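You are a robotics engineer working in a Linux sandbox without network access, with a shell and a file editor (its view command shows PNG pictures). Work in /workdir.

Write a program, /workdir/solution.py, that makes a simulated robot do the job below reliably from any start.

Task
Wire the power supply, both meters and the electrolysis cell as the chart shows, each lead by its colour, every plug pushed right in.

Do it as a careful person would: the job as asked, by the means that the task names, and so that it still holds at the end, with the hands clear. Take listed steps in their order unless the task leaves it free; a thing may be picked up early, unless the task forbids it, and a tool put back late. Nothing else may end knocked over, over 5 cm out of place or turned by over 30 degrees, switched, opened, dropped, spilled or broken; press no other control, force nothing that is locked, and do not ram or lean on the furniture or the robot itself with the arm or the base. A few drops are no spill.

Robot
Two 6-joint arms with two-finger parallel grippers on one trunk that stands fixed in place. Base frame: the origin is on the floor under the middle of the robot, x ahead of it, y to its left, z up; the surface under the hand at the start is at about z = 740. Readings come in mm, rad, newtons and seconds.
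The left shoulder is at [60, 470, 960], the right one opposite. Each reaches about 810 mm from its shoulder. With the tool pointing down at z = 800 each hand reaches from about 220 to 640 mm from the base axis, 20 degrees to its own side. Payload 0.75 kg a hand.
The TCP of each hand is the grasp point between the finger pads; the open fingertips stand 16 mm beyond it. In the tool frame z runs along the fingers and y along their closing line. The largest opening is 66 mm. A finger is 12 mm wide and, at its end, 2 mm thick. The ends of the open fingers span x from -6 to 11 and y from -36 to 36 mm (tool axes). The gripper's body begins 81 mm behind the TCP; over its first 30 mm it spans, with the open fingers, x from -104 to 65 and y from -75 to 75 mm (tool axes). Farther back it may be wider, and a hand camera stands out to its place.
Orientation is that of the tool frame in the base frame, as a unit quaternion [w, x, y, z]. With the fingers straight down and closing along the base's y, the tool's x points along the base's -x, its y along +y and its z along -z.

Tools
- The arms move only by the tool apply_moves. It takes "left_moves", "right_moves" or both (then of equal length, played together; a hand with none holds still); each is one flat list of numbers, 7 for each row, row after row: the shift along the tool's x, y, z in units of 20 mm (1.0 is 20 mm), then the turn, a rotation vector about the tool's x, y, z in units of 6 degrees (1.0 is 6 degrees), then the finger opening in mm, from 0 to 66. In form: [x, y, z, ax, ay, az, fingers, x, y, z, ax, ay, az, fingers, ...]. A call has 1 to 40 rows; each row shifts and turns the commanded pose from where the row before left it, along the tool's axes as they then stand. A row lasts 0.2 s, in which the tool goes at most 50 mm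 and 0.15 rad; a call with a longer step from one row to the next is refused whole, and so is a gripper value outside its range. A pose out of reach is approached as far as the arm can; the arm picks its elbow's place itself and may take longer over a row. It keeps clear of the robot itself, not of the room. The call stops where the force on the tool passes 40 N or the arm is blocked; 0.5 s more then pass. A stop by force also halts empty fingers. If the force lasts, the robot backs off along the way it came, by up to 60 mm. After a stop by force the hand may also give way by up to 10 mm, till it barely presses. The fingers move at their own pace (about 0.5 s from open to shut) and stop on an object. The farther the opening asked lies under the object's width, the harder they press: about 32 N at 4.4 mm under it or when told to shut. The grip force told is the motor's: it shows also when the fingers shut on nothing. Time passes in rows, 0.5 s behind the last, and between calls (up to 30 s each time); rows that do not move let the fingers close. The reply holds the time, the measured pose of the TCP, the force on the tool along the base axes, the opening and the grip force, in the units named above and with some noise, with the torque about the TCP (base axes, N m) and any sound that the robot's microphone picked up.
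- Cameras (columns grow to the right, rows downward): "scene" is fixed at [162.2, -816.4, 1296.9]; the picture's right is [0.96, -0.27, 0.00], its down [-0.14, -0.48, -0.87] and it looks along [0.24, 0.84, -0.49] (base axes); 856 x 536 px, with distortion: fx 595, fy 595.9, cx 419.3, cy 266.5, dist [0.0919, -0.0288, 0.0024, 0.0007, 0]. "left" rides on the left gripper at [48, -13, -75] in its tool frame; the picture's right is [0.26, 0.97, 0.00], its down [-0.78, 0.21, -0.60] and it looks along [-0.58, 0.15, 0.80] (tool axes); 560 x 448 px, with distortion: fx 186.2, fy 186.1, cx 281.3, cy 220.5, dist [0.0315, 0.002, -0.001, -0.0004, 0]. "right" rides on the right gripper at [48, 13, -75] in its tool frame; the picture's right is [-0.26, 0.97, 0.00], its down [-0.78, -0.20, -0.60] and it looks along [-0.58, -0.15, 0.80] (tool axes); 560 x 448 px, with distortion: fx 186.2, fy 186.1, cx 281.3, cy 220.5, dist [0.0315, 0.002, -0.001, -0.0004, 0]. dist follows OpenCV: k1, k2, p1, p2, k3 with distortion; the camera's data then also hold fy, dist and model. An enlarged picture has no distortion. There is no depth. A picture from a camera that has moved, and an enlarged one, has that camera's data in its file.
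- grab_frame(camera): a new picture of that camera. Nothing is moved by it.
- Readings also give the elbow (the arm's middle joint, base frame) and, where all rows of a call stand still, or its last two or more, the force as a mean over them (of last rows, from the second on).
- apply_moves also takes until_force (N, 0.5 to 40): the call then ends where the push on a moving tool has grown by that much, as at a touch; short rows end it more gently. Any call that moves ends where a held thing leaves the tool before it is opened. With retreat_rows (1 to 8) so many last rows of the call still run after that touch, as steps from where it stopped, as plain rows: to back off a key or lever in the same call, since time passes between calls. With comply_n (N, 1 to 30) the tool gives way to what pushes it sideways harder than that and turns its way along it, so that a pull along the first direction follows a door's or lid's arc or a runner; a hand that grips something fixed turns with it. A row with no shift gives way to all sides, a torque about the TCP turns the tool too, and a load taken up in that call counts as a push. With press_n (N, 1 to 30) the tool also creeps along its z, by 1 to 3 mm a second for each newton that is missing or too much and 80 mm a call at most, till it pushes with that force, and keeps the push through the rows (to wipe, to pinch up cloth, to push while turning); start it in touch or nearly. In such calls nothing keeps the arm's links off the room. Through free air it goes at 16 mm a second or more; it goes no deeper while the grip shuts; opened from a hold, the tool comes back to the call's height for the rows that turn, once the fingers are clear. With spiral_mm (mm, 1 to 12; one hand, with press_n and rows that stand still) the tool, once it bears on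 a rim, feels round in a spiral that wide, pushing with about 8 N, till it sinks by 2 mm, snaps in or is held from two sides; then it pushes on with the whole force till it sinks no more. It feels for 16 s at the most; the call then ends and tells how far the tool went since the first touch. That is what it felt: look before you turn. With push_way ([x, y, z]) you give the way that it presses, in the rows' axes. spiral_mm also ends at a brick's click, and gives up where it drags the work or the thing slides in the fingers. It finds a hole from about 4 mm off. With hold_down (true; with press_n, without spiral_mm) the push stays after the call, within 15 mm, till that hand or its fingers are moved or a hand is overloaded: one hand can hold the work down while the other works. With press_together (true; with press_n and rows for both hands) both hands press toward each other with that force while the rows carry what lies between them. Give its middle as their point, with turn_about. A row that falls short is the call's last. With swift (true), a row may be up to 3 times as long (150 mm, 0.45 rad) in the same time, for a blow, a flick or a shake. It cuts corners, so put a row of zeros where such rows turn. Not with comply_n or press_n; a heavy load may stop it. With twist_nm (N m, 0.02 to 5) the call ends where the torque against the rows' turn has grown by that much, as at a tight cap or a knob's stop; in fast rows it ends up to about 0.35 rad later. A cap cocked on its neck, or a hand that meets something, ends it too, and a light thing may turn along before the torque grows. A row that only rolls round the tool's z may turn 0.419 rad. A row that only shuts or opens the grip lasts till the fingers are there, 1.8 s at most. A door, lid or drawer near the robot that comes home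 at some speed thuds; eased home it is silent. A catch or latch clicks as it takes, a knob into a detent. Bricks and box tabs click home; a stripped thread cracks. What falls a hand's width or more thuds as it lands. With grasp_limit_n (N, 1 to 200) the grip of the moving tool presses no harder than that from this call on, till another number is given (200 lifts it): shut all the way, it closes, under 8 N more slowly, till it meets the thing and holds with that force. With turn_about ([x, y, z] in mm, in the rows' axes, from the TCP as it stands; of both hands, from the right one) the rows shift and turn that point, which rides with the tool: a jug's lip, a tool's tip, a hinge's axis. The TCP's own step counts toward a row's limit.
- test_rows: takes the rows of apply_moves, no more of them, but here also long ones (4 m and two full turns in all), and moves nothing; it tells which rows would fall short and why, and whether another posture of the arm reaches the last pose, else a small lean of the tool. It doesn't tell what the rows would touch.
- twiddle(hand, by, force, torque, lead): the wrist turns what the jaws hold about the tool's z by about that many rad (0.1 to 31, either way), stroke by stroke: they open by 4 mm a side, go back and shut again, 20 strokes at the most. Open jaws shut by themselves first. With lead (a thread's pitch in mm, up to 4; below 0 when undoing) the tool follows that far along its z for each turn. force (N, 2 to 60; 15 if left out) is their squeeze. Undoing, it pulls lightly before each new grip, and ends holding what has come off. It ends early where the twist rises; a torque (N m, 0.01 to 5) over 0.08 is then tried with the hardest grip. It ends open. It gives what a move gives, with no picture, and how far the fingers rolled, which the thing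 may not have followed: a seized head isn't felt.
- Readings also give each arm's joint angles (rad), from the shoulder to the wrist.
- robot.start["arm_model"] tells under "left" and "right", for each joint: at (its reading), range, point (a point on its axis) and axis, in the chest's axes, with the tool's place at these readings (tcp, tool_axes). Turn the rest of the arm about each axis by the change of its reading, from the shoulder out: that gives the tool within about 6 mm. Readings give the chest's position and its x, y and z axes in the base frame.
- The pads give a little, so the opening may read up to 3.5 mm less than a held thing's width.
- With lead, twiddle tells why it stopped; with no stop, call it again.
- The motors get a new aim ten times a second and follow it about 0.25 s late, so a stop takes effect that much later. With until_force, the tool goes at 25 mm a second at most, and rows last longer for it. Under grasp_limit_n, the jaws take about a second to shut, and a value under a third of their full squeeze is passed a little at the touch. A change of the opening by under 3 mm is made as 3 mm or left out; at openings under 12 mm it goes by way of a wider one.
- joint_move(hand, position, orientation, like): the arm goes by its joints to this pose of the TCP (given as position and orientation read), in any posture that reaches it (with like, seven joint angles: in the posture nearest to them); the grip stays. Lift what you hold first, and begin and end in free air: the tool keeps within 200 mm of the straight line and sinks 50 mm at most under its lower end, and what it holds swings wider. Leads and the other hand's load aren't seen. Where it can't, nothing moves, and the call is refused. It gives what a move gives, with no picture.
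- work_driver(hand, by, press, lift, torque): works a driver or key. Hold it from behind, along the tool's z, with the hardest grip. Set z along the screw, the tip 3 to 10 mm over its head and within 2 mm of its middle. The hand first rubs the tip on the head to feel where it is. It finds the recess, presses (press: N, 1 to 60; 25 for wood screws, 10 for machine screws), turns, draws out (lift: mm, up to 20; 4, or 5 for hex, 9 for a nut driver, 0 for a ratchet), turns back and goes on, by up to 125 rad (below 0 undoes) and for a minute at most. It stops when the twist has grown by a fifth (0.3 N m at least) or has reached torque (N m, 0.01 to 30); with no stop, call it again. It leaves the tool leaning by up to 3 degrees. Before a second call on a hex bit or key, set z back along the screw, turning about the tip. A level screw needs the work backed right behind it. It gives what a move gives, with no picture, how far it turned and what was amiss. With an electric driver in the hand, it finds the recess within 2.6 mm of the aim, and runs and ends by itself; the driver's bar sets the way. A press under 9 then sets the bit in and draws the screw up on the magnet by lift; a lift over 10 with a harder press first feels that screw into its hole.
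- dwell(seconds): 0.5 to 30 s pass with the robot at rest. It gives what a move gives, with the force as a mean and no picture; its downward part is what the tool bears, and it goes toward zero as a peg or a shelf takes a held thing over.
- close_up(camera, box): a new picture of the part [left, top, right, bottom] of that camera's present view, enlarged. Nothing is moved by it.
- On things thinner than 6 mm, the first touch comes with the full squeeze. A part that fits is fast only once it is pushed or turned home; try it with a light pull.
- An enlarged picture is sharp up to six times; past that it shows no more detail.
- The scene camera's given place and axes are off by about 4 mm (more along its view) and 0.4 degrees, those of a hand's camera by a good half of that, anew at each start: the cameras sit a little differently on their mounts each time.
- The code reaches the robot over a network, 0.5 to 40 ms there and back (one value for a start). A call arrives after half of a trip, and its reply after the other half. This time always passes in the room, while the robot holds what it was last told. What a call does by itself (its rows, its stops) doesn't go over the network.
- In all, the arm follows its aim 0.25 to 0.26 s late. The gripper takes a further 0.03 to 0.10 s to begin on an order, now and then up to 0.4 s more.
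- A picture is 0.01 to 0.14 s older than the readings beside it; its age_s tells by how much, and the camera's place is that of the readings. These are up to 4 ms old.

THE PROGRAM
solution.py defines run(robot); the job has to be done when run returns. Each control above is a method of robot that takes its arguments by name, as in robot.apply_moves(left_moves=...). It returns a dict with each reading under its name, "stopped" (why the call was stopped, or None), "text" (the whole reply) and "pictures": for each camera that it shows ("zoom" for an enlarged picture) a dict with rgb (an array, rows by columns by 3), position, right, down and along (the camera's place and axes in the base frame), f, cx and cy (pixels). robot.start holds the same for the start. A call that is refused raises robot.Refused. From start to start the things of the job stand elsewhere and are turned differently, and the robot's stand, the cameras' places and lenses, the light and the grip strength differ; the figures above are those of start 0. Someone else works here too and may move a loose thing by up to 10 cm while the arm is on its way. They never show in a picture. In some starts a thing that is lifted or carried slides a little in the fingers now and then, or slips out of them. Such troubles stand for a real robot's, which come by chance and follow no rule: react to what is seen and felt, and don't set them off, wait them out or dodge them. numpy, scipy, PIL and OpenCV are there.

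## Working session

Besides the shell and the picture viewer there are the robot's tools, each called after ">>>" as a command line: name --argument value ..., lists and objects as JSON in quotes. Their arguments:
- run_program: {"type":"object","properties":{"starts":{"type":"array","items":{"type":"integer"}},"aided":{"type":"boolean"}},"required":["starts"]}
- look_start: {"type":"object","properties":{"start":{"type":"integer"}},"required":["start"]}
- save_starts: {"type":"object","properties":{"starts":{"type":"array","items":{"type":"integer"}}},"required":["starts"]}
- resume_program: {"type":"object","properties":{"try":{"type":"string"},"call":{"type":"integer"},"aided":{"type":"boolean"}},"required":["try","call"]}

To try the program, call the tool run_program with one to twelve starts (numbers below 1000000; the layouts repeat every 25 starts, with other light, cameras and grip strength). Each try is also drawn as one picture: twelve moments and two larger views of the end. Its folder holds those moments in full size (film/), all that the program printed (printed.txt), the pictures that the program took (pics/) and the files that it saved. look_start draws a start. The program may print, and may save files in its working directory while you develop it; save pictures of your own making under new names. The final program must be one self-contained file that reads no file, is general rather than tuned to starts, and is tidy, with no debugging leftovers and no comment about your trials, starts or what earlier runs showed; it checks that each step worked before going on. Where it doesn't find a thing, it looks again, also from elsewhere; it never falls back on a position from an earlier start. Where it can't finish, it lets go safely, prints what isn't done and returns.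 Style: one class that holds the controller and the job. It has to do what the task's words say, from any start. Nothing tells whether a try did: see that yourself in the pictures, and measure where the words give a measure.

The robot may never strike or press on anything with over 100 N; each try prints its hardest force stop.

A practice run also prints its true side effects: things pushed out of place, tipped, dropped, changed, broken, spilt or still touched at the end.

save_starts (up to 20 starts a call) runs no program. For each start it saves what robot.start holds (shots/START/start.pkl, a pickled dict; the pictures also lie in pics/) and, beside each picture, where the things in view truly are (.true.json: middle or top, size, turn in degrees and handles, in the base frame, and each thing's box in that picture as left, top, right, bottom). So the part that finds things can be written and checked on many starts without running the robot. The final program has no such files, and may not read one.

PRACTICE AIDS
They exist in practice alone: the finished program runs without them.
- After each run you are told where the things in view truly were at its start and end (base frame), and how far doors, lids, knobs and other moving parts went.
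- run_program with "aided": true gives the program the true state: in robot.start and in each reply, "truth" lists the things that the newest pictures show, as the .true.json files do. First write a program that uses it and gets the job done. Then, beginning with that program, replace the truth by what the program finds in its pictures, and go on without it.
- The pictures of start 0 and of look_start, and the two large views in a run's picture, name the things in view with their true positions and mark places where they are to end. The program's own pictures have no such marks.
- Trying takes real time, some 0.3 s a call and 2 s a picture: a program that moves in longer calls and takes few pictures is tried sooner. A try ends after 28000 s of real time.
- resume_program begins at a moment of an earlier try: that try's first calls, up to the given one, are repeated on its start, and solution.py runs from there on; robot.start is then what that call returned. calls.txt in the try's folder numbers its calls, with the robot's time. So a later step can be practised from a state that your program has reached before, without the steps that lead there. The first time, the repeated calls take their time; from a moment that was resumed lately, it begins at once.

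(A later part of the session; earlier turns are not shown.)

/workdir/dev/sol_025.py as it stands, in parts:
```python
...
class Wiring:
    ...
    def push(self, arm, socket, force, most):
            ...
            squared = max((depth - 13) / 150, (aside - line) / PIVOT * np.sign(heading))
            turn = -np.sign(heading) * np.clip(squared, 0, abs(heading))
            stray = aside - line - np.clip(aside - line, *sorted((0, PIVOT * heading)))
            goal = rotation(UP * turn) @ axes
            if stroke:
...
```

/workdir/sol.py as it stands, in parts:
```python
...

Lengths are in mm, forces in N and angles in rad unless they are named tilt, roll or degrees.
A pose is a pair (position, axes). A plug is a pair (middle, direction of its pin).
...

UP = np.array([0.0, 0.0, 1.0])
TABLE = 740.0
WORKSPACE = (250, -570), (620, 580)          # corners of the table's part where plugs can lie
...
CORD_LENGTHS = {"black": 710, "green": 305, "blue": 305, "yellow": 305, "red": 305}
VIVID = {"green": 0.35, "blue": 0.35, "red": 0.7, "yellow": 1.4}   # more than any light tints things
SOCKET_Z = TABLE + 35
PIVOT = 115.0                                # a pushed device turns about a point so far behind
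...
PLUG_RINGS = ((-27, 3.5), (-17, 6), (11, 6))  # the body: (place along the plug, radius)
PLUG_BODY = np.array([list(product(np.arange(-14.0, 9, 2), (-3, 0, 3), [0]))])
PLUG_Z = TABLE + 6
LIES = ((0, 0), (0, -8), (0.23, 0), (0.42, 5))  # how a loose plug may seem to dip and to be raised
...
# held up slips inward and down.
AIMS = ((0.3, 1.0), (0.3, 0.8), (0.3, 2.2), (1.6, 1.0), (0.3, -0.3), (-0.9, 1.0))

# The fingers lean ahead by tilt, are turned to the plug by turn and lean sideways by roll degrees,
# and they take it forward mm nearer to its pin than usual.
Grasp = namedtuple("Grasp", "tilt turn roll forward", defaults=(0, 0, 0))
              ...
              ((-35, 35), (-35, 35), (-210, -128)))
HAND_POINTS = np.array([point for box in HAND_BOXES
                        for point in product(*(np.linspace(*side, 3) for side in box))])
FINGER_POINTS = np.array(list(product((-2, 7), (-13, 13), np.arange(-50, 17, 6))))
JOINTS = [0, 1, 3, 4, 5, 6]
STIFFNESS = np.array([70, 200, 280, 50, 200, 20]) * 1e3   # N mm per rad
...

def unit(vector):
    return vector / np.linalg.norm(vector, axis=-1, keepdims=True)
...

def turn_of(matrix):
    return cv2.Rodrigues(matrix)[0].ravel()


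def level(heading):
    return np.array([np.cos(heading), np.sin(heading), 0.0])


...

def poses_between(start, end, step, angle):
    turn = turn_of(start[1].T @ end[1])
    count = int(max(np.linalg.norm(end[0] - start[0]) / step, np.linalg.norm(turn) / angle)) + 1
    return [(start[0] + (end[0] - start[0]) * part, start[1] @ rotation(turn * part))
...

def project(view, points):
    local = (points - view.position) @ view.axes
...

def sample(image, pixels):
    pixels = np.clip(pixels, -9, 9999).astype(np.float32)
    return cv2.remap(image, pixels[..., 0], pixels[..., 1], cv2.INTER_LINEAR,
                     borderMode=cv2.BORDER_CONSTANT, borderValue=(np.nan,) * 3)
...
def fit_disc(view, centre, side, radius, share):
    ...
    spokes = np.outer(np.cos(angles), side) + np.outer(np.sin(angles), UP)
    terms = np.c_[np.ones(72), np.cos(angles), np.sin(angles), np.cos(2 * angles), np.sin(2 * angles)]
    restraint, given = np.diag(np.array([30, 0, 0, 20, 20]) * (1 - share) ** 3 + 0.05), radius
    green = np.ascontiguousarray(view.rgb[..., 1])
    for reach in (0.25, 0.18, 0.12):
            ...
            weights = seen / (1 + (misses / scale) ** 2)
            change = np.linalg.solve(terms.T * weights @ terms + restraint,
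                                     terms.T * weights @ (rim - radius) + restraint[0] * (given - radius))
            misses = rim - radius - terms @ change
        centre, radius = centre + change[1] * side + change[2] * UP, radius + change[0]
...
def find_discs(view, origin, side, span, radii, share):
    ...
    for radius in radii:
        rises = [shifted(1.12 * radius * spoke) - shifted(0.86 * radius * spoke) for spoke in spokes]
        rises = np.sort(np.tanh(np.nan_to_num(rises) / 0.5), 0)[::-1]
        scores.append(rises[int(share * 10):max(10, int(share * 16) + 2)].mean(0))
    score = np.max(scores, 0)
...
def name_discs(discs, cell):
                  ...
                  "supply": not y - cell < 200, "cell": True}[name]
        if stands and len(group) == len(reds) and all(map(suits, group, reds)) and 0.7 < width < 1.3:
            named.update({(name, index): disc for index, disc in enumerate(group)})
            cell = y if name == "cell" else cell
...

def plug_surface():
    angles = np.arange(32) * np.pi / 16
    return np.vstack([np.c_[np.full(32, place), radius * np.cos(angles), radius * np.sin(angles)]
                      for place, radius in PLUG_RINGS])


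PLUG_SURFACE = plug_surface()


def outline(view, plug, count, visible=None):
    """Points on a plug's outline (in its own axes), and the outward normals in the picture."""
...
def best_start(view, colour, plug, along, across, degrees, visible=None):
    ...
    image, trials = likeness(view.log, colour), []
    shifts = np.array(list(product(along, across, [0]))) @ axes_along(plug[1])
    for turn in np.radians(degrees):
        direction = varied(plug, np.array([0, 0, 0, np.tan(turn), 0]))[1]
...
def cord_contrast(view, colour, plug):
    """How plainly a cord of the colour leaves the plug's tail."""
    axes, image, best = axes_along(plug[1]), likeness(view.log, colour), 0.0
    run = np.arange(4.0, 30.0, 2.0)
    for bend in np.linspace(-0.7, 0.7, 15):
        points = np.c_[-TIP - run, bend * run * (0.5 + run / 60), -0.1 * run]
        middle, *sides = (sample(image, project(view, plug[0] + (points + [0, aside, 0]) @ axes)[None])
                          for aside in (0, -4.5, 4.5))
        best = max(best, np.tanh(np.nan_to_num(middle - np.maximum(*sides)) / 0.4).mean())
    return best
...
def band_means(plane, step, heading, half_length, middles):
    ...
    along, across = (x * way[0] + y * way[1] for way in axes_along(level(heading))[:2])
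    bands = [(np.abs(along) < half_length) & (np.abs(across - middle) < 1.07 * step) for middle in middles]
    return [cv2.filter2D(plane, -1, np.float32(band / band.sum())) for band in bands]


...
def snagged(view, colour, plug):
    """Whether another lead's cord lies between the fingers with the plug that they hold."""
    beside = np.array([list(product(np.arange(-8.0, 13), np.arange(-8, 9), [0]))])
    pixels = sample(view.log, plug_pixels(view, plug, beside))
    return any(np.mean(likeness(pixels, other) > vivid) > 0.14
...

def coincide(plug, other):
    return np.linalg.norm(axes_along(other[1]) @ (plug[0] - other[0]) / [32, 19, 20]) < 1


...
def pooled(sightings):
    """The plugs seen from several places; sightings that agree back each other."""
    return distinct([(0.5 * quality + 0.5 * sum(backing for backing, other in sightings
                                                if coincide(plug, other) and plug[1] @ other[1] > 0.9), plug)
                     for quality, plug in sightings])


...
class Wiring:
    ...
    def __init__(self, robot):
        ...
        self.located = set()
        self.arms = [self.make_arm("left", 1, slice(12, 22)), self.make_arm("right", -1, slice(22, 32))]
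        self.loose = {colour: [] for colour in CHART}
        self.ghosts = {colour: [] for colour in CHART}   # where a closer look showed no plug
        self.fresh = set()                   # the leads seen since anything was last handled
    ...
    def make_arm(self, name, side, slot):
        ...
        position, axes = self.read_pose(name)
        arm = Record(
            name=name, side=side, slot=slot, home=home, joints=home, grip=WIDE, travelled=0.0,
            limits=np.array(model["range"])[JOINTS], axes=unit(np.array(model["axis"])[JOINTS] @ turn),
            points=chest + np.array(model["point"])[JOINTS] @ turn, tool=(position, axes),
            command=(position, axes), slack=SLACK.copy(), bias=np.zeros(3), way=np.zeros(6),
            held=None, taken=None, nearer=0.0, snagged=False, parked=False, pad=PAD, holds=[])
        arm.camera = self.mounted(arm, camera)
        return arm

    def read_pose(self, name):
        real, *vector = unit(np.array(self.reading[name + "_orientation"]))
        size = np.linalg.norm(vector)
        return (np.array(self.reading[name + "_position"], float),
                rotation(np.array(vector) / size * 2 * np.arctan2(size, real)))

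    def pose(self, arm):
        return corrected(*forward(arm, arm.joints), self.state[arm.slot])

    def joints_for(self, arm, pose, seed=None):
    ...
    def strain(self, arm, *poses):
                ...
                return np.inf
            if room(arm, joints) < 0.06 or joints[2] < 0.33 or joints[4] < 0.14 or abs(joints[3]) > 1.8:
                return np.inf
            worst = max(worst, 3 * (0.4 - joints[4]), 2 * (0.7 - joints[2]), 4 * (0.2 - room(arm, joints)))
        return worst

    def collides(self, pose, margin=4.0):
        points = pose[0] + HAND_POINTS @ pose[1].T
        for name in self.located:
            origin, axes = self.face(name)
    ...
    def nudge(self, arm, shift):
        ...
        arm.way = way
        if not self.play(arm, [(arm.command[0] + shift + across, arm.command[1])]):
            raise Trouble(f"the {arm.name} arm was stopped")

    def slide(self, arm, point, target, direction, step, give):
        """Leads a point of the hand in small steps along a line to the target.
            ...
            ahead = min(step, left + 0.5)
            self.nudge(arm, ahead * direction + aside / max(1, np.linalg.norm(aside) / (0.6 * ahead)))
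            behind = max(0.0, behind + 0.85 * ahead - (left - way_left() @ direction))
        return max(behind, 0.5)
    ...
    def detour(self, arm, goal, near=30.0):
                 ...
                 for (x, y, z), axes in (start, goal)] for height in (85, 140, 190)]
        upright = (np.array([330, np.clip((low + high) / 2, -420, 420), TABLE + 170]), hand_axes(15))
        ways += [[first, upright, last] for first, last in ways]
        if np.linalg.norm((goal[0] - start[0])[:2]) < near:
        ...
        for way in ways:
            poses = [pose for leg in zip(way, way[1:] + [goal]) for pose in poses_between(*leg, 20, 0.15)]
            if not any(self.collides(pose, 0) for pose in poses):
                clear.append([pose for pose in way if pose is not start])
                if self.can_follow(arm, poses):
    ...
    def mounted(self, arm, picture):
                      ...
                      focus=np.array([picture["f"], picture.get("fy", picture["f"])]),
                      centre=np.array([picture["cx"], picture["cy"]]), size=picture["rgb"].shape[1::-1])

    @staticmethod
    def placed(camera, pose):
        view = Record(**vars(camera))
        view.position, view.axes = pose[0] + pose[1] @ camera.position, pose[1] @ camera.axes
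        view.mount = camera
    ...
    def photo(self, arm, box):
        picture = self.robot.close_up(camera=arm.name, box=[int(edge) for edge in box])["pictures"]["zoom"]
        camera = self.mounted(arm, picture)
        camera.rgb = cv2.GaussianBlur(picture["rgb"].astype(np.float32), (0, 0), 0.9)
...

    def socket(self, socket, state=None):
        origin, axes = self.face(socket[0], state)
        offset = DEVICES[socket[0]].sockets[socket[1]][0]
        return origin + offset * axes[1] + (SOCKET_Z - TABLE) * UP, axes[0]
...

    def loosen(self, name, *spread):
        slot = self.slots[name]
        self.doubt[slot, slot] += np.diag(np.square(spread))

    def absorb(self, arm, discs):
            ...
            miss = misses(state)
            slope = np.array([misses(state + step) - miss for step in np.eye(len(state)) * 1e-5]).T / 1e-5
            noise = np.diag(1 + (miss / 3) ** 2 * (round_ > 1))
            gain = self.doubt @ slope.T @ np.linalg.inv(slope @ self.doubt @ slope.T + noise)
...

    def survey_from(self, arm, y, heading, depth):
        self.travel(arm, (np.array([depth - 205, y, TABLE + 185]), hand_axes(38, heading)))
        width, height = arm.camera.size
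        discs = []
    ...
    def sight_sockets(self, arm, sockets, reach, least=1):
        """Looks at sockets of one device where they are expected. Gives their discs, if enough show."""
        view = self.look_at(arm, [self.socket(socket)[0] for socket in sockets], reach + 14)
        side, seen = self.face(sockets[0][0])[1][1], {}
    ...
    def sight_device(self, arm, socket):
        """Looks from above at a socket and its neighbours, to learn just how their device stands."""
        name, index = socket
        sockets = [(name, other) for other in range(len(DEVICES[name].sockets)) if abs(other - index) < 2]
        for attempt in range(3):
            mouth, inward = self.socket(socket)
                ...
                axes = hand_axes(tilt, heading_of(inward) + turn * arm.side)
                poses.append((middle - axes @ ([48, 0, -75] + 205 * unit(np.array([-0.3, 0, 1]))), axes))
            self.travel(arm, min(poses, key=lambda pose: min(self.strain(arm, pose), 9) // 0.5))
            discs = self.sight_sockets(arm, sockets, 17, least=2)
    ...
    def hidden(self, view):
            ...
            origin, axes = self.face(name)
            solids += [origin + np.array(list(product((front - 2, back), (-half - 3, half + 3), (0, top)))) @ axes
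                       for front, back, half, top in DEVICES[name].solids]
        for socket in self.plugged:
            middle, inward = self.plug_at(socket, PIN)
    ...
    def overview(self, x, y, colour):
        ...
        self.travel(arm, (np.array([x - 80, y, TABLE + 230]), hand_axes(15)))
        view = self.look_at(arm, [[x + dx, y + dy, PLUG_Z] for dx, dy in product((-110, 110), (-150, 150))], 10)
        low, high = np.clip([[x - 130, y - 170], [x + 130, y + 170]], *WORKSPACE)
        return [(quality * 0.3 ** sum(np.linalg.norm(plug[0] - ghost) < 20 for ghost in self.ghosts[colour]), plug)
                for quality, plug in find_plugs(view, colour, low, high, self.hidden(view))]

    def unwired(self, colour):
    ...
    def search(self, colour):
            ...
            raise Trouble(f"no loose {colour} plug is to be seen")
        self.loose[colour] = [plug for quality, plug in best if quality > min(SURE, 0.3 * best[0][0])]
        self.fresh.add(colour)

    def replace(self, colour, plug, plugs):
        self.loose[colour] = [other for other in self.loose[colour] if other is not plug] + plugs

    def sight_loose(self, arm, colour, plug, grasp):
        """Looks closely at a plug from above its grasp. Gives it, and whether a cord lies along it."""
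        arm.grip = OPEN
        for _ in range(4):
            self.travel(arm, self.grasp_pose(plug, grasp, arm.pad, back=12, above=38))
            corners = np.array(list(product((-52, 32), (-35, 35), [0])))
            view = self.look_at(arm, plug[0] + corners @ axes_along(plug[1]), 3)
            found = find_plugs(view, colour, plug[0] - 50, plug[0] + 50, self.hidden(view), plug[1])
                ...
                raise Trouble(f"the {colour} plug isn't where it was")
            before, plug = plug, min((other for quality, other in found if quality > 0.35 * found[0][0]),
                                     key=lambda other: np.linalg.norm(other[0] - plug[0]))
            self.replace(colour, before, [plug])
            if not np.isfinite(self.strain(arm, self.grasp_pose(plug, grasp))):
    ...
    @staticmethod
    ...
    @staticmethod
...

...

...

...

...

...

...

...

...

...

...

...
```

```bash
cd /workdir && python3 - <<'E'
import sys; sys.path.insert(0,'dev'); import ed
ed.load('sol.py')
R=ed.rep
R('''VIVID = {"green": 0.35, "blue": 0.35, "red": 0.7, "yellow": 1.4}   # more than any light tints things
''','''VIVID = {"green": 0.35, "blue": 0.35, "red": 0.7, "yellow": 1.4}   # beyond any light's tint
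''')
R('''    terms = np.c_[np.ones(72), np.cos(angles), np.sin(angles), np.cos(2 * angles), np.sin(2 * angles)]
''','''    terms = np.c_[np.ones(72), np.cos(angles), np.sin(angles),
                  np.cos(2 * angles), np.sin(2 * angles)]
''')
R('''            change = np.linalg.solve(terms.T * weights @ terms + restraint,
                                     terms.T * weights @ (rim - radius) + restraint[0] * (given - radius))
''','''            pull = terms.T * weights @ (rim - radius) + restraint[0] * (given - radius)
            change = np.linalg.solve(terms.T * weights @ terms + restraint, pull)
''')
R('''        rises = [shifted(1.12 * radius * spoke) - shifted(0.86 * radius * spoke) for spoke in spokes]
''','''        rises = [shifted(1.12 * radius * spoke) - shifted(0.86 * radius * spoke)
                 for spoke in spokes]
''')
R('''        if stands and len(group) == len(reds) and all(map(suits, group, reds)) and 0.7 < width < 1.3:
''','''        alike = len(group) == len(reds) and all(map(suits, group, reds))
        if stands and alike and 0.7 < width < 1.3:
''')
R('''        middle, *sides = (sample(image, project(view, plug[0] + (points + [0, aside, 0]) @ axes)[None])
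                          for aside in (0, -4.5, 4.5))
''','''        middle, *sides = (sample(image, plug_pixels(view, plug, points + [0, aside, 0])[None])
                          for aside in (0, -4.5, 4.5))
''')
R('''    axes, image, best = axes_along(plug[1]), likeness(view.log, colour), 0.0
''','''    image, best = likeness(view.log, colour), 0.0
''')
R('''    bands = [(np.abs(along) < half_length) & (np.abs(across - middle) < 1.07 * step) for middle in middles]
''','''    bands = [(np.abs(along) < half_length) & (np.abs(across - middle) < 1.07 * step)
             for middle in middles]
''')
R('''    return distinct([(0.5 * quality + 0.5 * sum(backing for backing, other in sightings
                                                if coincide(plug, other) and plug[1] @ other[1] > 0.9), plug)
                     for quality, plug in sightings])
''','''    def backing(plug):
        return sum(quality for quality, other in sightings
                   if coincide(plug, other) and plug[1] @ other[1] > 0.9)

    return distinct([((quality + backing(plug)) / 2, plug) for quality, plug in sightings])
''')
R('''        self.arms = [self.make_arm("left", 1, slice(12, 22)), self.make_arm("right", -1, slice(22, 32))]
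''','''        self.arms = [self.make_arm("left", 1, slice(12, 22)),
                     self.make_arm("right", -1, slice(22, 32))]
''')
ed.between('''        arm = Record(
            name=name, side=side''','''        arm.camera = self.mounted(arm, camera)''','''        arm = Record(
            name=name, side=side, slot=slot,
            home=home, tool=(position, axes), limits=np.array(model["range"])[JOINTS],
            axes=unit(np.array(model["axis"])[JOINTS] @ turn),
            points=chest + np.array(model["point"])[JOINTS] @ turn,
            joints=home, command=(position, axes), grip=WIDE, parked=False,
            way=np.zeros(6),                         # how each joint last turned
            slack=SLACK.copy(), bias=np.zeros(3),    # how the arm trails its command
            travelled=0.0,                           # since the hand's error was last measured
            pad=PAD, holds=[],                       # where plugs come to sit in the fingers
            held=None, nearer=0.0, snagged=False,    # the held plug, in the tool's axes
            taken=None)                              # the pose in which it was picked up
''')
R('''            if room(arm, joints) < 0.06 or joints[2] < 0.33 or joints[4] < 0.14 or abs(joints[3]) > 1.8:
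                return np.inf
            worst = max(worst, 3 * (0.4 - joints[4]), 2 * (0.7 - joints[2]), 4 * (0.2 - room(arm, joints)))
''','''            spare, (elbow, forearm, wrist) = room(arm, joints), joints[2:5]
            if spare < 0.06 or elbow < 0.33 or wrist < 0.14 or abs(forearm) > 1.8:
                return np.inf
            worst = max(worst, 3 * (0.4 - wrist), 2 * (0.7 - elbow), 4 * (0.2 - spare))
''')
R('''            self.nudge(arm, ahead * direction + aside / max(1, np.linalg.norm(aside) / (0.6 * ahead)))
''','''            aside /= max(1, np.linalg.norm(aside) / (0.6 * ahead))
            self.nudge(arm, ahead * direction + aside)
''')
R('''        upright = (np.array([330, np.clip((low + high) / 2, -420, 420), TABLE + 170]), hand_axes(15))
''','''        upright = np.array([330, np.clip((low + high) / 2, -420, 420), TABLE + 170]), hand_axes(15)
''')
R('''            poses = [pose for leg in zip(way, way[1:] + [goal]) for pose in poses_between(*leg, 20, 0.15)]
''','''            poses = [pose for leg in zip(way, way[1:] + [goal])
                     for pose in poses_between(*leg, 20, 0.15)]
''')
R('''                      centre=np.array([picture["cx"], picture["cy"]]), size=picture["rgb"].shape[1::-1])
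''','''                      centre=np.array([picture["cx"], picture["cy"]]),
                      size=picture["rgb"].shape[1::-1])
''')
R('''        picture = self.robot.close_up(camera=arm.name, box=[int(edge) for edge in box])["pictures"]["zoom"]
''','''        reply = self.robot.close_up(camera=arm.name, box=[int(edge) for edge in box])
        picture = reply["pictures"]["zoom"]
''')
R('''            slope = np.array([misses(state + step) - miss for step in np.eye(len(state)) * 1e-5]).T / 1e-5
''','''            steps = np.eye(len(state)) * 1e-5
            slope = np.array([misses(state + step) - miss for step in steps]).T / 1e-5
''')
R('''        """Looks at sockets of one device where they are expected. Gives their discs, if enough show."""
''','''        """Looks for sockets of a device near their places. Gives their discs, if enough show."""
''')
R('''        """Looks from above at a socket and its neighbours, to learn just how their device stands."""
        name, index = socket
        sockets = [(name, other) for other in range(len(DEVICES[name].sockets)) if abs(other - index) < 2]
''','''        """Looks from above at a socket and its neighbours, to learn how their device stands."""
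        name, index = socket
        sockets = sorted(other for other in COLOURS
                         if other[0] == name and abs(other[1] - index) < 2)
        target = [48, 0, -75] + 205 * unit(np.array([-0.3, 0, 1]))   # in the camera's clear view
''')
R('''                poses.append((middle - axes @ ([48, 0, -75] + 205 * unit(np.array([-0.3, 0, 1]))), axes))
''','''                poses.append((middle - axes @ target, axes))
''')
R('''            solids += [origin + np.array(list(product((front - 2, back), (-half - 3, half + 3), (0, top)))) @ axes
                       for front, back, half, top in DEVICES[name].solids]
''','''            solids += [origin + lattice((front - 2, back), (-half - 3, half + 3), (0, top)) @ axes
                       for front, back, half, top in DEVICES[name].solids]
''')
R('''        view = self.look_at(arm, [[x + dx, y + dy, PLUG_Z] for dx, dy in product((-110, 110), (-150, 150))], 10)
        low, high = np.clip([[x - 130, y - 170], [x + 130, y + 170]], *WORKSPACE)
        return [(quality * 0.3 ** sum(np.linalg.norm(plug[0] - ghost) < 20 for ghost in self.ghosts[colour]), plug)
                for quality, plug in find_plugs(view, colour, low, high, self.hidden(view))]
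''','''        view = self.look_at(arm, lattice((x - 110, x + 110), (y - 150, y + 150), [PLUG_Z]), 10)
        low, high = np.clip([[x - 130, y - 170], [x + 130, y + 170]], *WORKSPACE)
        sightings = []
        for quality, plug in find_plugs(view, colour, low, high, self.hidden(view)):
            refuted = sum(np.linalg.norm(plug[0] - ghost) < 20 for ghost in self.ghosts[colour])
            sightings.append((quality * 0.3 ** refuted, plug))
        return sightings
''')
R('''        self.loose[colour] = [plug for quality, plug in best if quality > min(SURE, 0.3 * best[0][0])]
''','''        least = min(SURE, 0.3 * best[0][0])
        self.loose[colour] = [plug for quality, plug in best if quality > least]
''')
R('''        """Looks closely at a plug from above its grasp. Gives it, and whether a cord lies along it."""
''','''        """Looks at a plug from above its grasp. Gives it, and whether a cord lies along it."""
''')
R('''            corners = np.array(list(product((-52, 32), (-35, 35), [0])))
''','''            corners = lattice((-52, 32), (-35, 35), [0])
''')
R('''            before, plug = plug, min((other for quality, other in found if quality > 0.35 * found[0][0]),
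                                     key=lambda other: np.linalg.norm(other[0] - plug[0]))
''','''            before, plugs = plug, [other for quality, other in found if quality > 0.35 * found[0][0]]
            plug = min(plugs, key=lambda other: np.linalg.norm(other[0] - before[0]))
''')
R('''        return self.strain(arm, self.grasp_pose(plug, grasp), self.grasp_pose(plug, grasp, PAD, 12, 38),
                           self.grasp_pose(drawn, grasp, above=10))
''','''        return self.strain(arm, (position, axes), self.grasp_pose(plug, grasp, back=12, above=38),
                           self.grasp_pose(drawn, grasp, above=10))
''')
R('''                sockets.sort(key=lambda socket: np.linalg.norm(self.socket(socket)[0] - plugs[0][0]))
''','''                middle = plugs[0][0]
                sockets.sort(key=lambda socket: np.linalg.norm(self.socket(socket)[0] - middle))
''')
R('''            return self.ends(colour, waiting(left))[0][0][1] - self.ends(colour, waiting(left))[1][0][1]
''','''            first, second = self.ends(colour, waiting(left))
            return first[0][1] - second[0][1]
''')
R('''            cost = sum(covered(socket, colour, lying[colour]) * (0.3 if len(lying[colour]) == 2 else 1)
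                       for colour in CHART)
''','''            cost = sum(covered(socket, colour, ends) * (0.3 if len(ends) == 2 else 1)
                       for colour, ends in lying.items())
''')
R('''        options = product((25, 12, 38, 0, 48, 60)[:5 + hangs(plug)], (0, -25, 25, -42, 42), (0, 180), (0, -16, 16))
''','''        tilts = (25, 12, 38, 0, 48, 60) if hangs(plug) else (25, 12, 38, 0, 48)
        options = product(tilts, (0, -25, 25, -42, 42), (0, 180), (0, -16, 16))
''')
R('''        """Places to lay the plug for a socket at, the clearest first; each mm there costs the toll."""
''','''        """Places to lay the plug for a socket at, the clearest first; each mm costs the toll."""
''')
R('''        # The fingers come from behind nearly shut, so that they part any cords that hang over the plug.
''','''        # The fingers come from behind nearly shut, so that they part any cords over the plug.
''')
R('''            start = best_start(view, colour, start, np.arange(-12, 12.1), np.arange(-3, 3.1, 0.75), [0])[1]
''','''            _, start = best_start(view, colour, start, np.arange(-12, 12.1),
                                  np.arange(-3, 3.1, 0.75), [0])
''')
R('''        before, arm.held = arm.held, (axes.T @ (plug[0] - position), axes.T @ plug[1])
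        self.draw_nearer(arm, arm.nearer)
        return np.linalg.norm(arm.held[0] - before[0]) + 80 * np.linalg.norm(arm.held[1] - before[1])
''','''        before, arm.held = arm.held, (axes.T @ (plug[0] - position), axes.T @ plug[1])
        self.draw_nearer(arm, arm.nearer)
        return np.linalg.norm(np.subtract(arm.held, before), axis=1) @ (1, 80)
''')
R('''        self.move(arm, (position - 20 * axes[:, 2], axes), (position - 45 * axes[:, 2], axes), step=12)
''','''        self.move(arm, *[(position - back * axes[:, 2], axes) for back in (20, 45)], step=12)
''')
R('''            return self.carrying(arm.held, (middle + [0, aside, above] @ axes_along(inward), inward), roll)
''','''            plug = middle + [0, aside, above] @ axes_along(inward), inward
            return self.carrying(arm.held, plug, roll)
''')
R('''            raise Trouble(f"the {colour} plug is held so that the hand would touch the {socket[0]}")
''','''            raise Trouble(f"the {colour} plug is held so that the hand would touch a device")
''')
R('''            if not any(sees_socket(*place) for place in ((-26, -3, 0), (-30, 4, -5), (-30, -10, -5))):
''','''            if not any(sees_socket(*place) for place in OUTLOOKS):
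''')
R('''AIMS = ((0.3, 1.0), (0.3, 0.8), (0.3, 2.2), (1.6, 1.0), (0.3, -0.3), (-0.9, 1.0))
''','''AIMS = ((0.3, 1.0), (0.3, 0.8), (0.3, 2.2), (1.6, 1.0), (0.3, -0.3), (-0.9, 1.0))
# Where the pin's tip is held, one place after another, for the camera to see the socket past it.
OUTLOOKS = ((-26, -3, 0), (-30, 4, -5), (-30, -10, -5))
''')
R('''            self.sight_sockets(arm, [socket], 5) or self.sight_sockets(arm, [socket], 14)
''','''            if not self.sight_sockets(arm, [socket], 5):
                self.sight_sockets(arm, [socket], 14)
''')
R('''        """Corrects how far the held plug is from the camera, given that its pin rests on the rim."""
''','''        """Corrects how far the held plug is from the camera, as its pin rests on the rim."""
''')
R('''        """Pushes the held plug along its socket, harder and harder, till it is home or the most is reached.
''','''        """Pushes the held plug along its socket, harder and harder, till it snaps home or sticks.
''')
R('''            return depth, swung, aside - swung, -np.sign(heading) * np.clip(squared, 0, abs(heading))
''','''            turn = -np.sign(heading) * np.clip(squared, 0, abs(heading))
            return depth, swung, aside - swung, turn
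''')
R('''            joints = self.joints_for(arm, (point + 2 * inward + lift * UP - goal @ tip, goal), arm.joints)
''','''            pose = point + 2 * inward + lift * UP - goal @ tip, goal
            joints = self.joints_for(arm, pose, arm.joints)
''')
R('''            self.play(arm, [
                self.aim(arm, joints + jacobian.T @ np.r_[load, np.cross(goal @ tip, load)] / STIFFNESS, way)
                for load in loads @ axes_along(level(heading + turn))])
''','''            torques = [jacobian.T @ np.r_[load, np.cross(goal @ tip, load)]
                       for load in loads @ axes_along(level(heading + turn))]
            self.play(arm, [self.aim(arm, joints + torque / STIFFNESS, way) for torque in torques])
''')
R('''        contrast, start = best_start(view, colour, home, np.arange(-14, 2.1, 1), np.arange(-2, 2.1, 1), [0], visible)
        plug, share = fit_plug(view, colour, home, np.array([8, 1, 0.3, 0.03, 0.01]), start, visible)
''','''        contrast, start = best_start(view, colour, home, np.arange(-14, 2.1, 1),
                                     np.arange(-2, 2.1, 1), [0], visible)
        doubt = np.array([8, 1, 0.3, 0.03, 0.01])
        plug, share = fit_plug(view, colour, home, doubt, start, visible)
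''')
R('''            nearest = min(self.plugged, key=lambda other: np.linalg.norm(self.socket(other)[0] - plug[0]))
''','''            nearest = min(self.plugged,
                          key=lambda other: np.linalg.norm(self.socket(other)[0] - plug[0]))
''')
R('''        return min(self.arms, key=lambda arm: min(
            self.plan_roll(arm, tilt, socket)[0] for tilt in TILTS) - 1e-3 * arm.side * self.socket(socket)[0][1])
''','''        """The arm that reaches a socket best."""
        def cost(arm):
            return (min(self.plan_roll(arm, tilt, socket)[0] for tilt in TILTS)
                    - 1e-3 * arm.side * self.socket(socket)[0][1])

        return min(self.arms, key=cost)
''')
R('''                    print(f"Not done: the {colour} lead isn't home in socket {index + 1} of the {name}.")
''','''                    print(f"Not done: no {colour} plug is home in socket {index + 1} of the {name}.")
''')
# lattice helper
R('''UP = np.array([0.0, 0.0, 1.0])
''','''
def lattice(*sides):
    """All points that have one of the given values on each axis."""
    return np.array(list(product(*sides)), float)


UP = np.array([0.0, 0.0, 1.0])
''')
R('''PLUG_BODY = np.array([list(product(np.arange(-14.0, 9, 2), (-3, 0, 3), [0]))])
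''','''PLUG_BODY = lattice(range(-14, 9, 2), (-3, 0, 3), [0])[None]
''')
R('''HAND_POINTS = np.array([point for box in HAND_BOXES
                        for point in product(*(np.linspace(*side, 3) for side in box))])
FINGER_POINTS = np.array(list(product((-2, 7), (-13, 13), np.arange(-50, 17, 6))))
''','''HAND_POINTS = np.vstack([lattice(*(np.linspace(*side, 3) for side in box)) for box in HAND_BOXES])
FINGER_POINTS = lattice((-2, 7), (-13, 13), range(-50, 17, 6))
''')
R('''    shifts = np.array(list(product(along, across, [0]))) @ axes_along(plug[1])
''','''    shifts = lattice(along, across, [0]) @ axes_along(plug[1])
''')
R('''    beside = np.array([list(product(np.arange(-8.0, 13), np.arange(-8, 9), [0]))])
''','''    beside = lattice(range(-8, 13), range(-8, 9), [0])[None]
''')
ed.save()
E
awk 'length>100 {print FNR": "$0}' sol.py; grep -n "list(product" sol.py
```

```text
987:             before, plugs = plug, [other for quality, other in found if quality > 0.35 * found[0][0]]
1575:                     print(f"Not done: no {colour} plug is home in socket {index + 1} of the {name}.")
18:    return np.array(list(product(*sides)), float)
```

```bash
cd /workdir && python3 - <<'E'
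import sys; sys.path.insert(0,'dev'); import ed
ed.load('sol.py')
R=ed.rep
R('''            before, plugs = plug, [other for quality, other in found if quality > 0.35 * found[0][0]]
            plug = min(plugs, key=lambda other: np.linalg.norm(other[0] - before[0]))
''','''            plugs = [other for quality, other in found if quality > 0.35 * found[0][0]]
            before, plug = plug, min(plugs, key=lambda other: np.linalg.norm(other[0] - plug[0]))
''')
R('''        for colour, sockets in CHART.items():
            for name, index in sockets:
                if (name, index) not in self.home:
                    print(f"Not done: no {colour} plug is home in socket {index + 1} of the {name}.")
''','''        for (name, index), colour in COLOURS.items():
            if (name, index) not in self.home:
                print(f"Not done: no {colour} plug is home in socket {index + 1} of the {name}.")
''')
R('''Lengths are in mm, forces in N''','''The hand cameras find the devices by the discs round their sockets, and the loose plugs by their
outlines. The same discs tell a Kalman filter how far each hand is from where it reads. Each plug
is picked up, measured in the fingers, led into its socket, pushed till it snaps home and looked at.

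Lengths are in mm, forces in N''')
R('''def unit(vector):''','''# -------------------------------------------------------------------- geometry

def unit(vector):''')
R('''def project(view, points):''','''# -------------------------------------------------------------------- sockets in pictures

def project(view, points):''')
R('''def plug_surface():
    angles = np.arange(32) * np.pi / 16
    return np.vstack([np.c_[np.full(32, place), radius * np.cos(angles), radius * np.sin(angles)]
                      for place, radius in PLUG_RINGS])


PLUG_SURFACE = plug_surface()


''','''# -------------------------------------------------------------------- plugs in pictures

''')
R('''PLUG_BODY = lattice(''','''PLUG_SURFACE = np.array([(place, radius * np.cos(angle), radius * np.sin(angle))
                         for place, radius in PLUG_RINGS for angle in np.arange(32) * np.pi / 16])
PLUG_BODY = lattice(''')
R('''def poses_between(start, end, step, angle):
''','''def poses_between(start, end, step, angle):
    """The poses on a straight way, at most a step and an angle apart, without the start."""
''')
R('''def sample(image, pixels):
''','''def sample(image, pixels):
    """The image's values at a grid of pixels; NaN outside it."""
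''')
R('''def level(heading):
''','''def level(heading):
    """The level direction that is turned so far to the left from straight ahead."""
''')
R('''def turn_of(matrix):
''','''def turn_of(matrix):
    """The rotation vector of a rotation."""
''')
R('''def coincide(plug, other):
''','''def coincide(plug, other):
    """Whether two plugs are so near each other that they must be one."""
''')
R('''    def pose(self, arm):
''','''    def pose(self, arm):
        """Where the hand is, with the error of its readings taken out."""
''')
R('''    def collides(self, pose, margin=4.0):
''','''    def collides(self, pose, margin=4.0):
        """Whether a hand in this pose comes within the margin of a device."""
''')
R('''    def placed(camera, pose):
''','''    def placed(camera, pose):
        """The view of a hand's camera when the hand is in this pose."""
''')
R('''    def socket(self, socket, state=None):
''','''    def socket(self, socket, state=None):
        """A socket's mouth, and the direction into it."""
''')
R('''    def loosen(self, name, *spread):
''','''    def loosen(self, name, *spread):
        """Allows for a device having moved by about so much in x, y and heading."""
''')
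R('''    def survey_from(self, arm, y, heading, depth):
''','''    def survey_from(self, arm, y, heading, depth):
        """Looks along the row of devices from one place. Gives the names of those seen."""
''')
R('''    def replace(self, colour, plug, plugs):
''','''    def replace(self, colour, plug, plugs):
        """Puts other plugs in the place of one among the loose plugs."""
''')
R('''    def grasp_pose(plug, grasp, pad=PAD, back=0.0, above=0.0):
''','''    def grasp_pose(plug, grasp, pad=PAD, back=0.0, above=0.0):
        """The hand's pose in which it takes a plug, or so far behind and above that."""
''')
R('''    def held_at(tilt):
''','''    def held_at(tilt):
        """A plug in the tool's axes when it has been taken with that tilt."""
''')
R('''    def cords(self, socket, waiting):
''','''    def cords(self, socket, waiting):
        """The points of all leads that could lie over the plug for a socket."""
''')
R('''    def shut(self, arm):
''','''    def shut(self, arm):
        """Closes the fingers gently, and then grips hard."""
''')
R('''    def let_go(self, arm):
''','''    def let_go(self, arm):
        """Opens the fingers and draws them away."""
''')
R('''    def leave_in(self, arm, socket):
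''','''    def leave_in(self, arm, socket):
        """Lets go of a plug that is in its socket."""
''')
R('''    def inspect(self, socket):
''','''    def inspect(self, socket):
        """Looks at a plug that is in, and pushes it home if it isn't."""
''')
R('''        for socket in self.entered - self.plugged:
            self.entered.discard(socket)
            if self.sight_plugged(self.arm_for(socket), COLOURS[socket], socket):
                self.plugged.add(socket)
                return self.inspect(socket)
        socket = self.next_socket()
''','''        if self.entered - self.plugged:
            return self.look_into(min(self.entered - self.plugged))
        socket = self.next_socket()
''')
R('''    def put_back(self, arm):
''','''    def look_into(self, socket):
        """Looks whether a plug that the fingers have lost has stayed in its socket."""
        self.entered.discard(socket)
        if self.sight_plugged(self.arm_for(socket), COLOURS[socket], socket):
            self.plugged.add(socket)
            self.inspect(socket)

    def put_back(self, arm):
''')
R('''        try:
            step(*arguments)
        except (Trouble, self.robot.Refused, ValueError, cv2.error) as trouble:
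            print(f"A step failed: {trouble}.")
''','''        failures = Trouble, self.robot.Refused, ValueError, cv2.error
        try:
            step(*arguments)
        except failures as failure:
            print(f"A step failed: {failure}.")
''')
R('''                    except Trouble:
                        pass
''','''                    except failures as hitch:
                        print(f"Freeing the {arm.name} hand failed: {hitch}.")
''')
R('''    def run(self):
        self.attempt(self.survey)
''','''    def run(self):
        """Wires all leads, looks every plug over at the end and takes the hands clear."""
        self.attempt(self.survey)
''')
ed.save()
E
awk 'length>100 {print FNR": "$0}' sol.py; python3 -m py_compile sol.py; sed -n 1,90p sol.py; python3 - <<'E'
import ast,re
src=open('/workdir/sol.py').read(); t=ast.parse(src)
names=[n.name for n in ast.walk(t) if isinstance(n,(ast.FunctionDef,ast.ClassDef))]
names+=[x.id for n in t.body if isinstance(n,ast.Assign) for tg in n.targets for x in ast.walk(tg) if isinstance(x,ast.Name)]
names+=[(a.asname or a.name) for n in t.body if isinstance(n,(ast.Import,ast.ImportFrom)) for a in n.names]
print('once:',[n for n in names if len(re.findall(r'\b'+n+r'\b',src))<2])
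for f in ast.walk(t):
    if isinstance(f,ast.FunctionDef):
        st={x.id for x in ast.walk(f) if isinstance(x,ast.Name) and isinstance(x.ctx,ast.Store)}|{a.arg for a in f.args.args}
        ld={x.id for x in ast.walk(f) if isinstance(x,ast.Name) and isinstance(x.ctx,ast.Load)}
        u=st-ld-{'_','self'}
        if u: print(f.name,u)
E
```

```text
"""Wires the power supply, both meters and the electrolysis cell as the chart shows.

The hand cameras find the devices by the discs round their sockets, and the loose plugs by their
outlines. The same discs tell a Kalman filter how far each hand is from where it reads. Each plug
is picked up, measured in the fingers, led into its socket, pushed till it snaps home and looked at.

Lengths are in mm, forces in N and angles in rad unless they are named tilt, roll or degrees.
A pose is a pair (position, axes). A plug is a pair (middle, direction of its pin).
"""
from collections import Counter, namedtuple
from functools import lru_cache
from itertools import chain, islice, product
from types import SimpleNamespace as Record

import cv2
import numpy as np
from scipy.ndimage import distance_transform_edt, gaussian_filter1d, maximum_filter


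def lattice(*sides):
    """All points that have one of the given values on each axis."""
    return np.array(list(product(*sides)), float)


UP = np.array([0.0, 0.0, 1.0])
TABLE = 740.0
WORKSPACE = (250, -570), (620, 580)          # corners of the table's part where plugs can lie

# Devices from left to right. Sockets: (offset to the left of the middle, is red).
# Solids: (from, to behind the face, half width, height).
METER = dict(sockets=((24, True), (-24, False)), solids=((0, 120, 55, 122),))
DEVICES = {
    "supply": Record(sockets=((22, False), (-22, True)), solids=((0, 120, 80, 112),)),
    "ammeter": Record(**METER),
    "cell": Record(sockets=((66, True), (26, True), (-26, False), (-66, False)),
                   solids=((0, 120, 95, 70), (32, 120, 85, 148))),
    "voltmeter": Record(**METER),
}
# The chart: the two sockets of each lead, the left one first.
CHART = {
    "black": (("supply", 0), ("cell", 2)),
    "green": (("cell", 1), ("voltmeter", 0)),
    "blue": (("cell", 3), ("voltmeter", 1)),
    "yellow": (("ammeter", 1), ("cell", 0)),
    "red": (("supply", 1), ("ammeter", 0)),
}
COLOURS = {socket: colour for colour, sockets in CHART.items() for socket in sockets}
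CORD_LENGTHS = {"black": 710, "green": 305, "blue": 305, "yellow": 305, "red": 305}
VIVID = {"green": 0.35, "blue": 0.35, "red": 0.7, "yellow": 1.4}   # beyond any light's tint
SOCKET_Z = TABLE + 35
PIVOT = 115.0                                # a pushed device turns about a point so far behind
DISC = 9.5                                   # radius of the coloured disc round a socket

PLUG_RINGS = ((-27, 3.5), (-17, 6), (11, 6))  # the body: (place along the plug, radius)
PLUG_SURFACE = np.array([(place, radius * np.cos(angle), radius * np.sin(angle))
                         for place, radius in PLUG_RINGS for angle in np.arange(32) * np.pi / 16])
PLUG_BODY = lattice(range(-14, 9, 2), (-3, 0, 3), [0])[None]
PLUG_Z = TABLE + 6
LIES = ((0, 0), (0, -8), (0.23, 0), (0.42, 5))  # how a loose plug may seem to dip and to be raised
TIP, PIN = 27.0, 16.0                        # place of the pin's tip, length of the pin
HANDLE = -8.0                                # where the fingers take a plug
NEARER = 0.02                                # a held plug is about that much nearer than it looks
SURE = 0.3                                   # quality of a sighting that leaves no doubt
# Where the pin is aimed, try by try: to the arm's own side of the hole and above it. A hand that is
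# held up slips inward and down.
AIMS = ((0.3, 1.0), (0.3, 0.8), (0.3, 2.2), (1.6, 1.0), (0.3, -0.3), (-0.9, 1.0))
# Where the pin's tip is held, one place after another, for the camera to see the socket past it.
OUTLOOKS = ((-26, -3, 0), (-30, 4, -5), (-30, -10, -5))

# The fingers lean ahead by tilt, are turned to the plug by turn and lean sideways by roll degrees,
# and they take it forward mm nearer to its pin than usual.
Grasp = namedtuple("Grasp", "tilt turn roll forward", defaults=(0, 0, 0))
TILTS = (15, 20, 25, 30, 38)

PAD = np.array([2.5, 0.0, 12.5])             # the point between the pads that holds it
HAND_BOXES = (((-125, -65), (-27, 27), (-128, -83)), ((-40, 22), (-77, 77), (-100, -80)),
              ((-22, 22), (-77, 77), (-80, -68)), ((38, 66), (-28, 28), (-92, -68)),
              ((-24, 28), (-32, 32), (-60, -48)), ((-3, 9), (-14, 14), (0, 16)),
              ((-35, 35), (-35, 35), (-210, -128)))
HAND_POINTS = np.vstack([lattice(*(np.linspace(*side, 3) for side in box)) for box in HAND_BOXES])
FINGER_POINTS = lattice((-2, 7), (-13, 13), range(-50, 17, 6))
JOINTS = [0, 1, 3, 4, 5, 6]
STIFFNESS = np.array([70, 200, 280, 50, 200, 20]) * 1e3   # N mm per rad
SLACK = np.array([3, 12, 5, 3, 4, 2]) * 1e-3              # how far friction makes a joint trail
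SAG = np.array([0, 6, 0, 0, 0, 0]) * 1e-3
# What a hand may be off by: three shifts, six joint angles and the size its camera sees discs in.
HAND_DOUBT = np.r_[4, 4, 4, np.radians([2, 1, 1, 3, 2, 2.5]), 0.01]
HAND_DRIFT = np.r_[1.5, 1.5, 1.5, np.radians([0.3] * 6), 0.003]   # its change over 200 mm
FIRM = 31.0                                  # the hardest push that a plug gets
TOUCH = 9.0                                  # so much more force than before is a firm touch
once: ['__init__']
```

```bash
cd /workdir && python3 - <<'E'
import sys; sys.path.insert(0,'dev'); import ed
ed.load('sol.py')
R=ed.rep
R('''# the point between the pads that holds it
HAND_BOXES''','''# the point between the pads that holds a plug
# The hand, its camera and the wrist, as ranges along the tool's axes.
HAND_BOXES''')
R('''JOINTS = [0, 1, 3, 4, 5, 6]
''','''JOINTS = [0, 1, 3, 4, 5, 6]                               # the readings that belong to a joint
''')
R('''SAG = np.array([0, 6, 0, 0, 0, 0]) * 1e-3
''','''SAG = np.array([0, 6, 0, 0, 0, 0]) * 1e-3                 # how far the arm's weight bends it
''')
R('''SHUT, AJAR, NARROW, OPEN, WIDE = 0.0, 4.0, 18.0, 24.0, 66.0
''','''SHUT, AJAR, NARROW, OPEN, WIDE = 0.0, 4.0, 18.0, 24.0, 66.0       # openings of the fingers
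''')
ed.save()
E
awk 'length>100 {print FNR": "$0}' sol.py; cp sol.py solution.py; cp sol.py dev/sol_032.py; python3 -c "import solution; print(solution.HAND_POINTS.shape, solution.PLUG_SURFACE.shape, solution.PLUG_BODY.shape)"
```

```text
(189, 3) (96, 3) (1, 36, 3)
```

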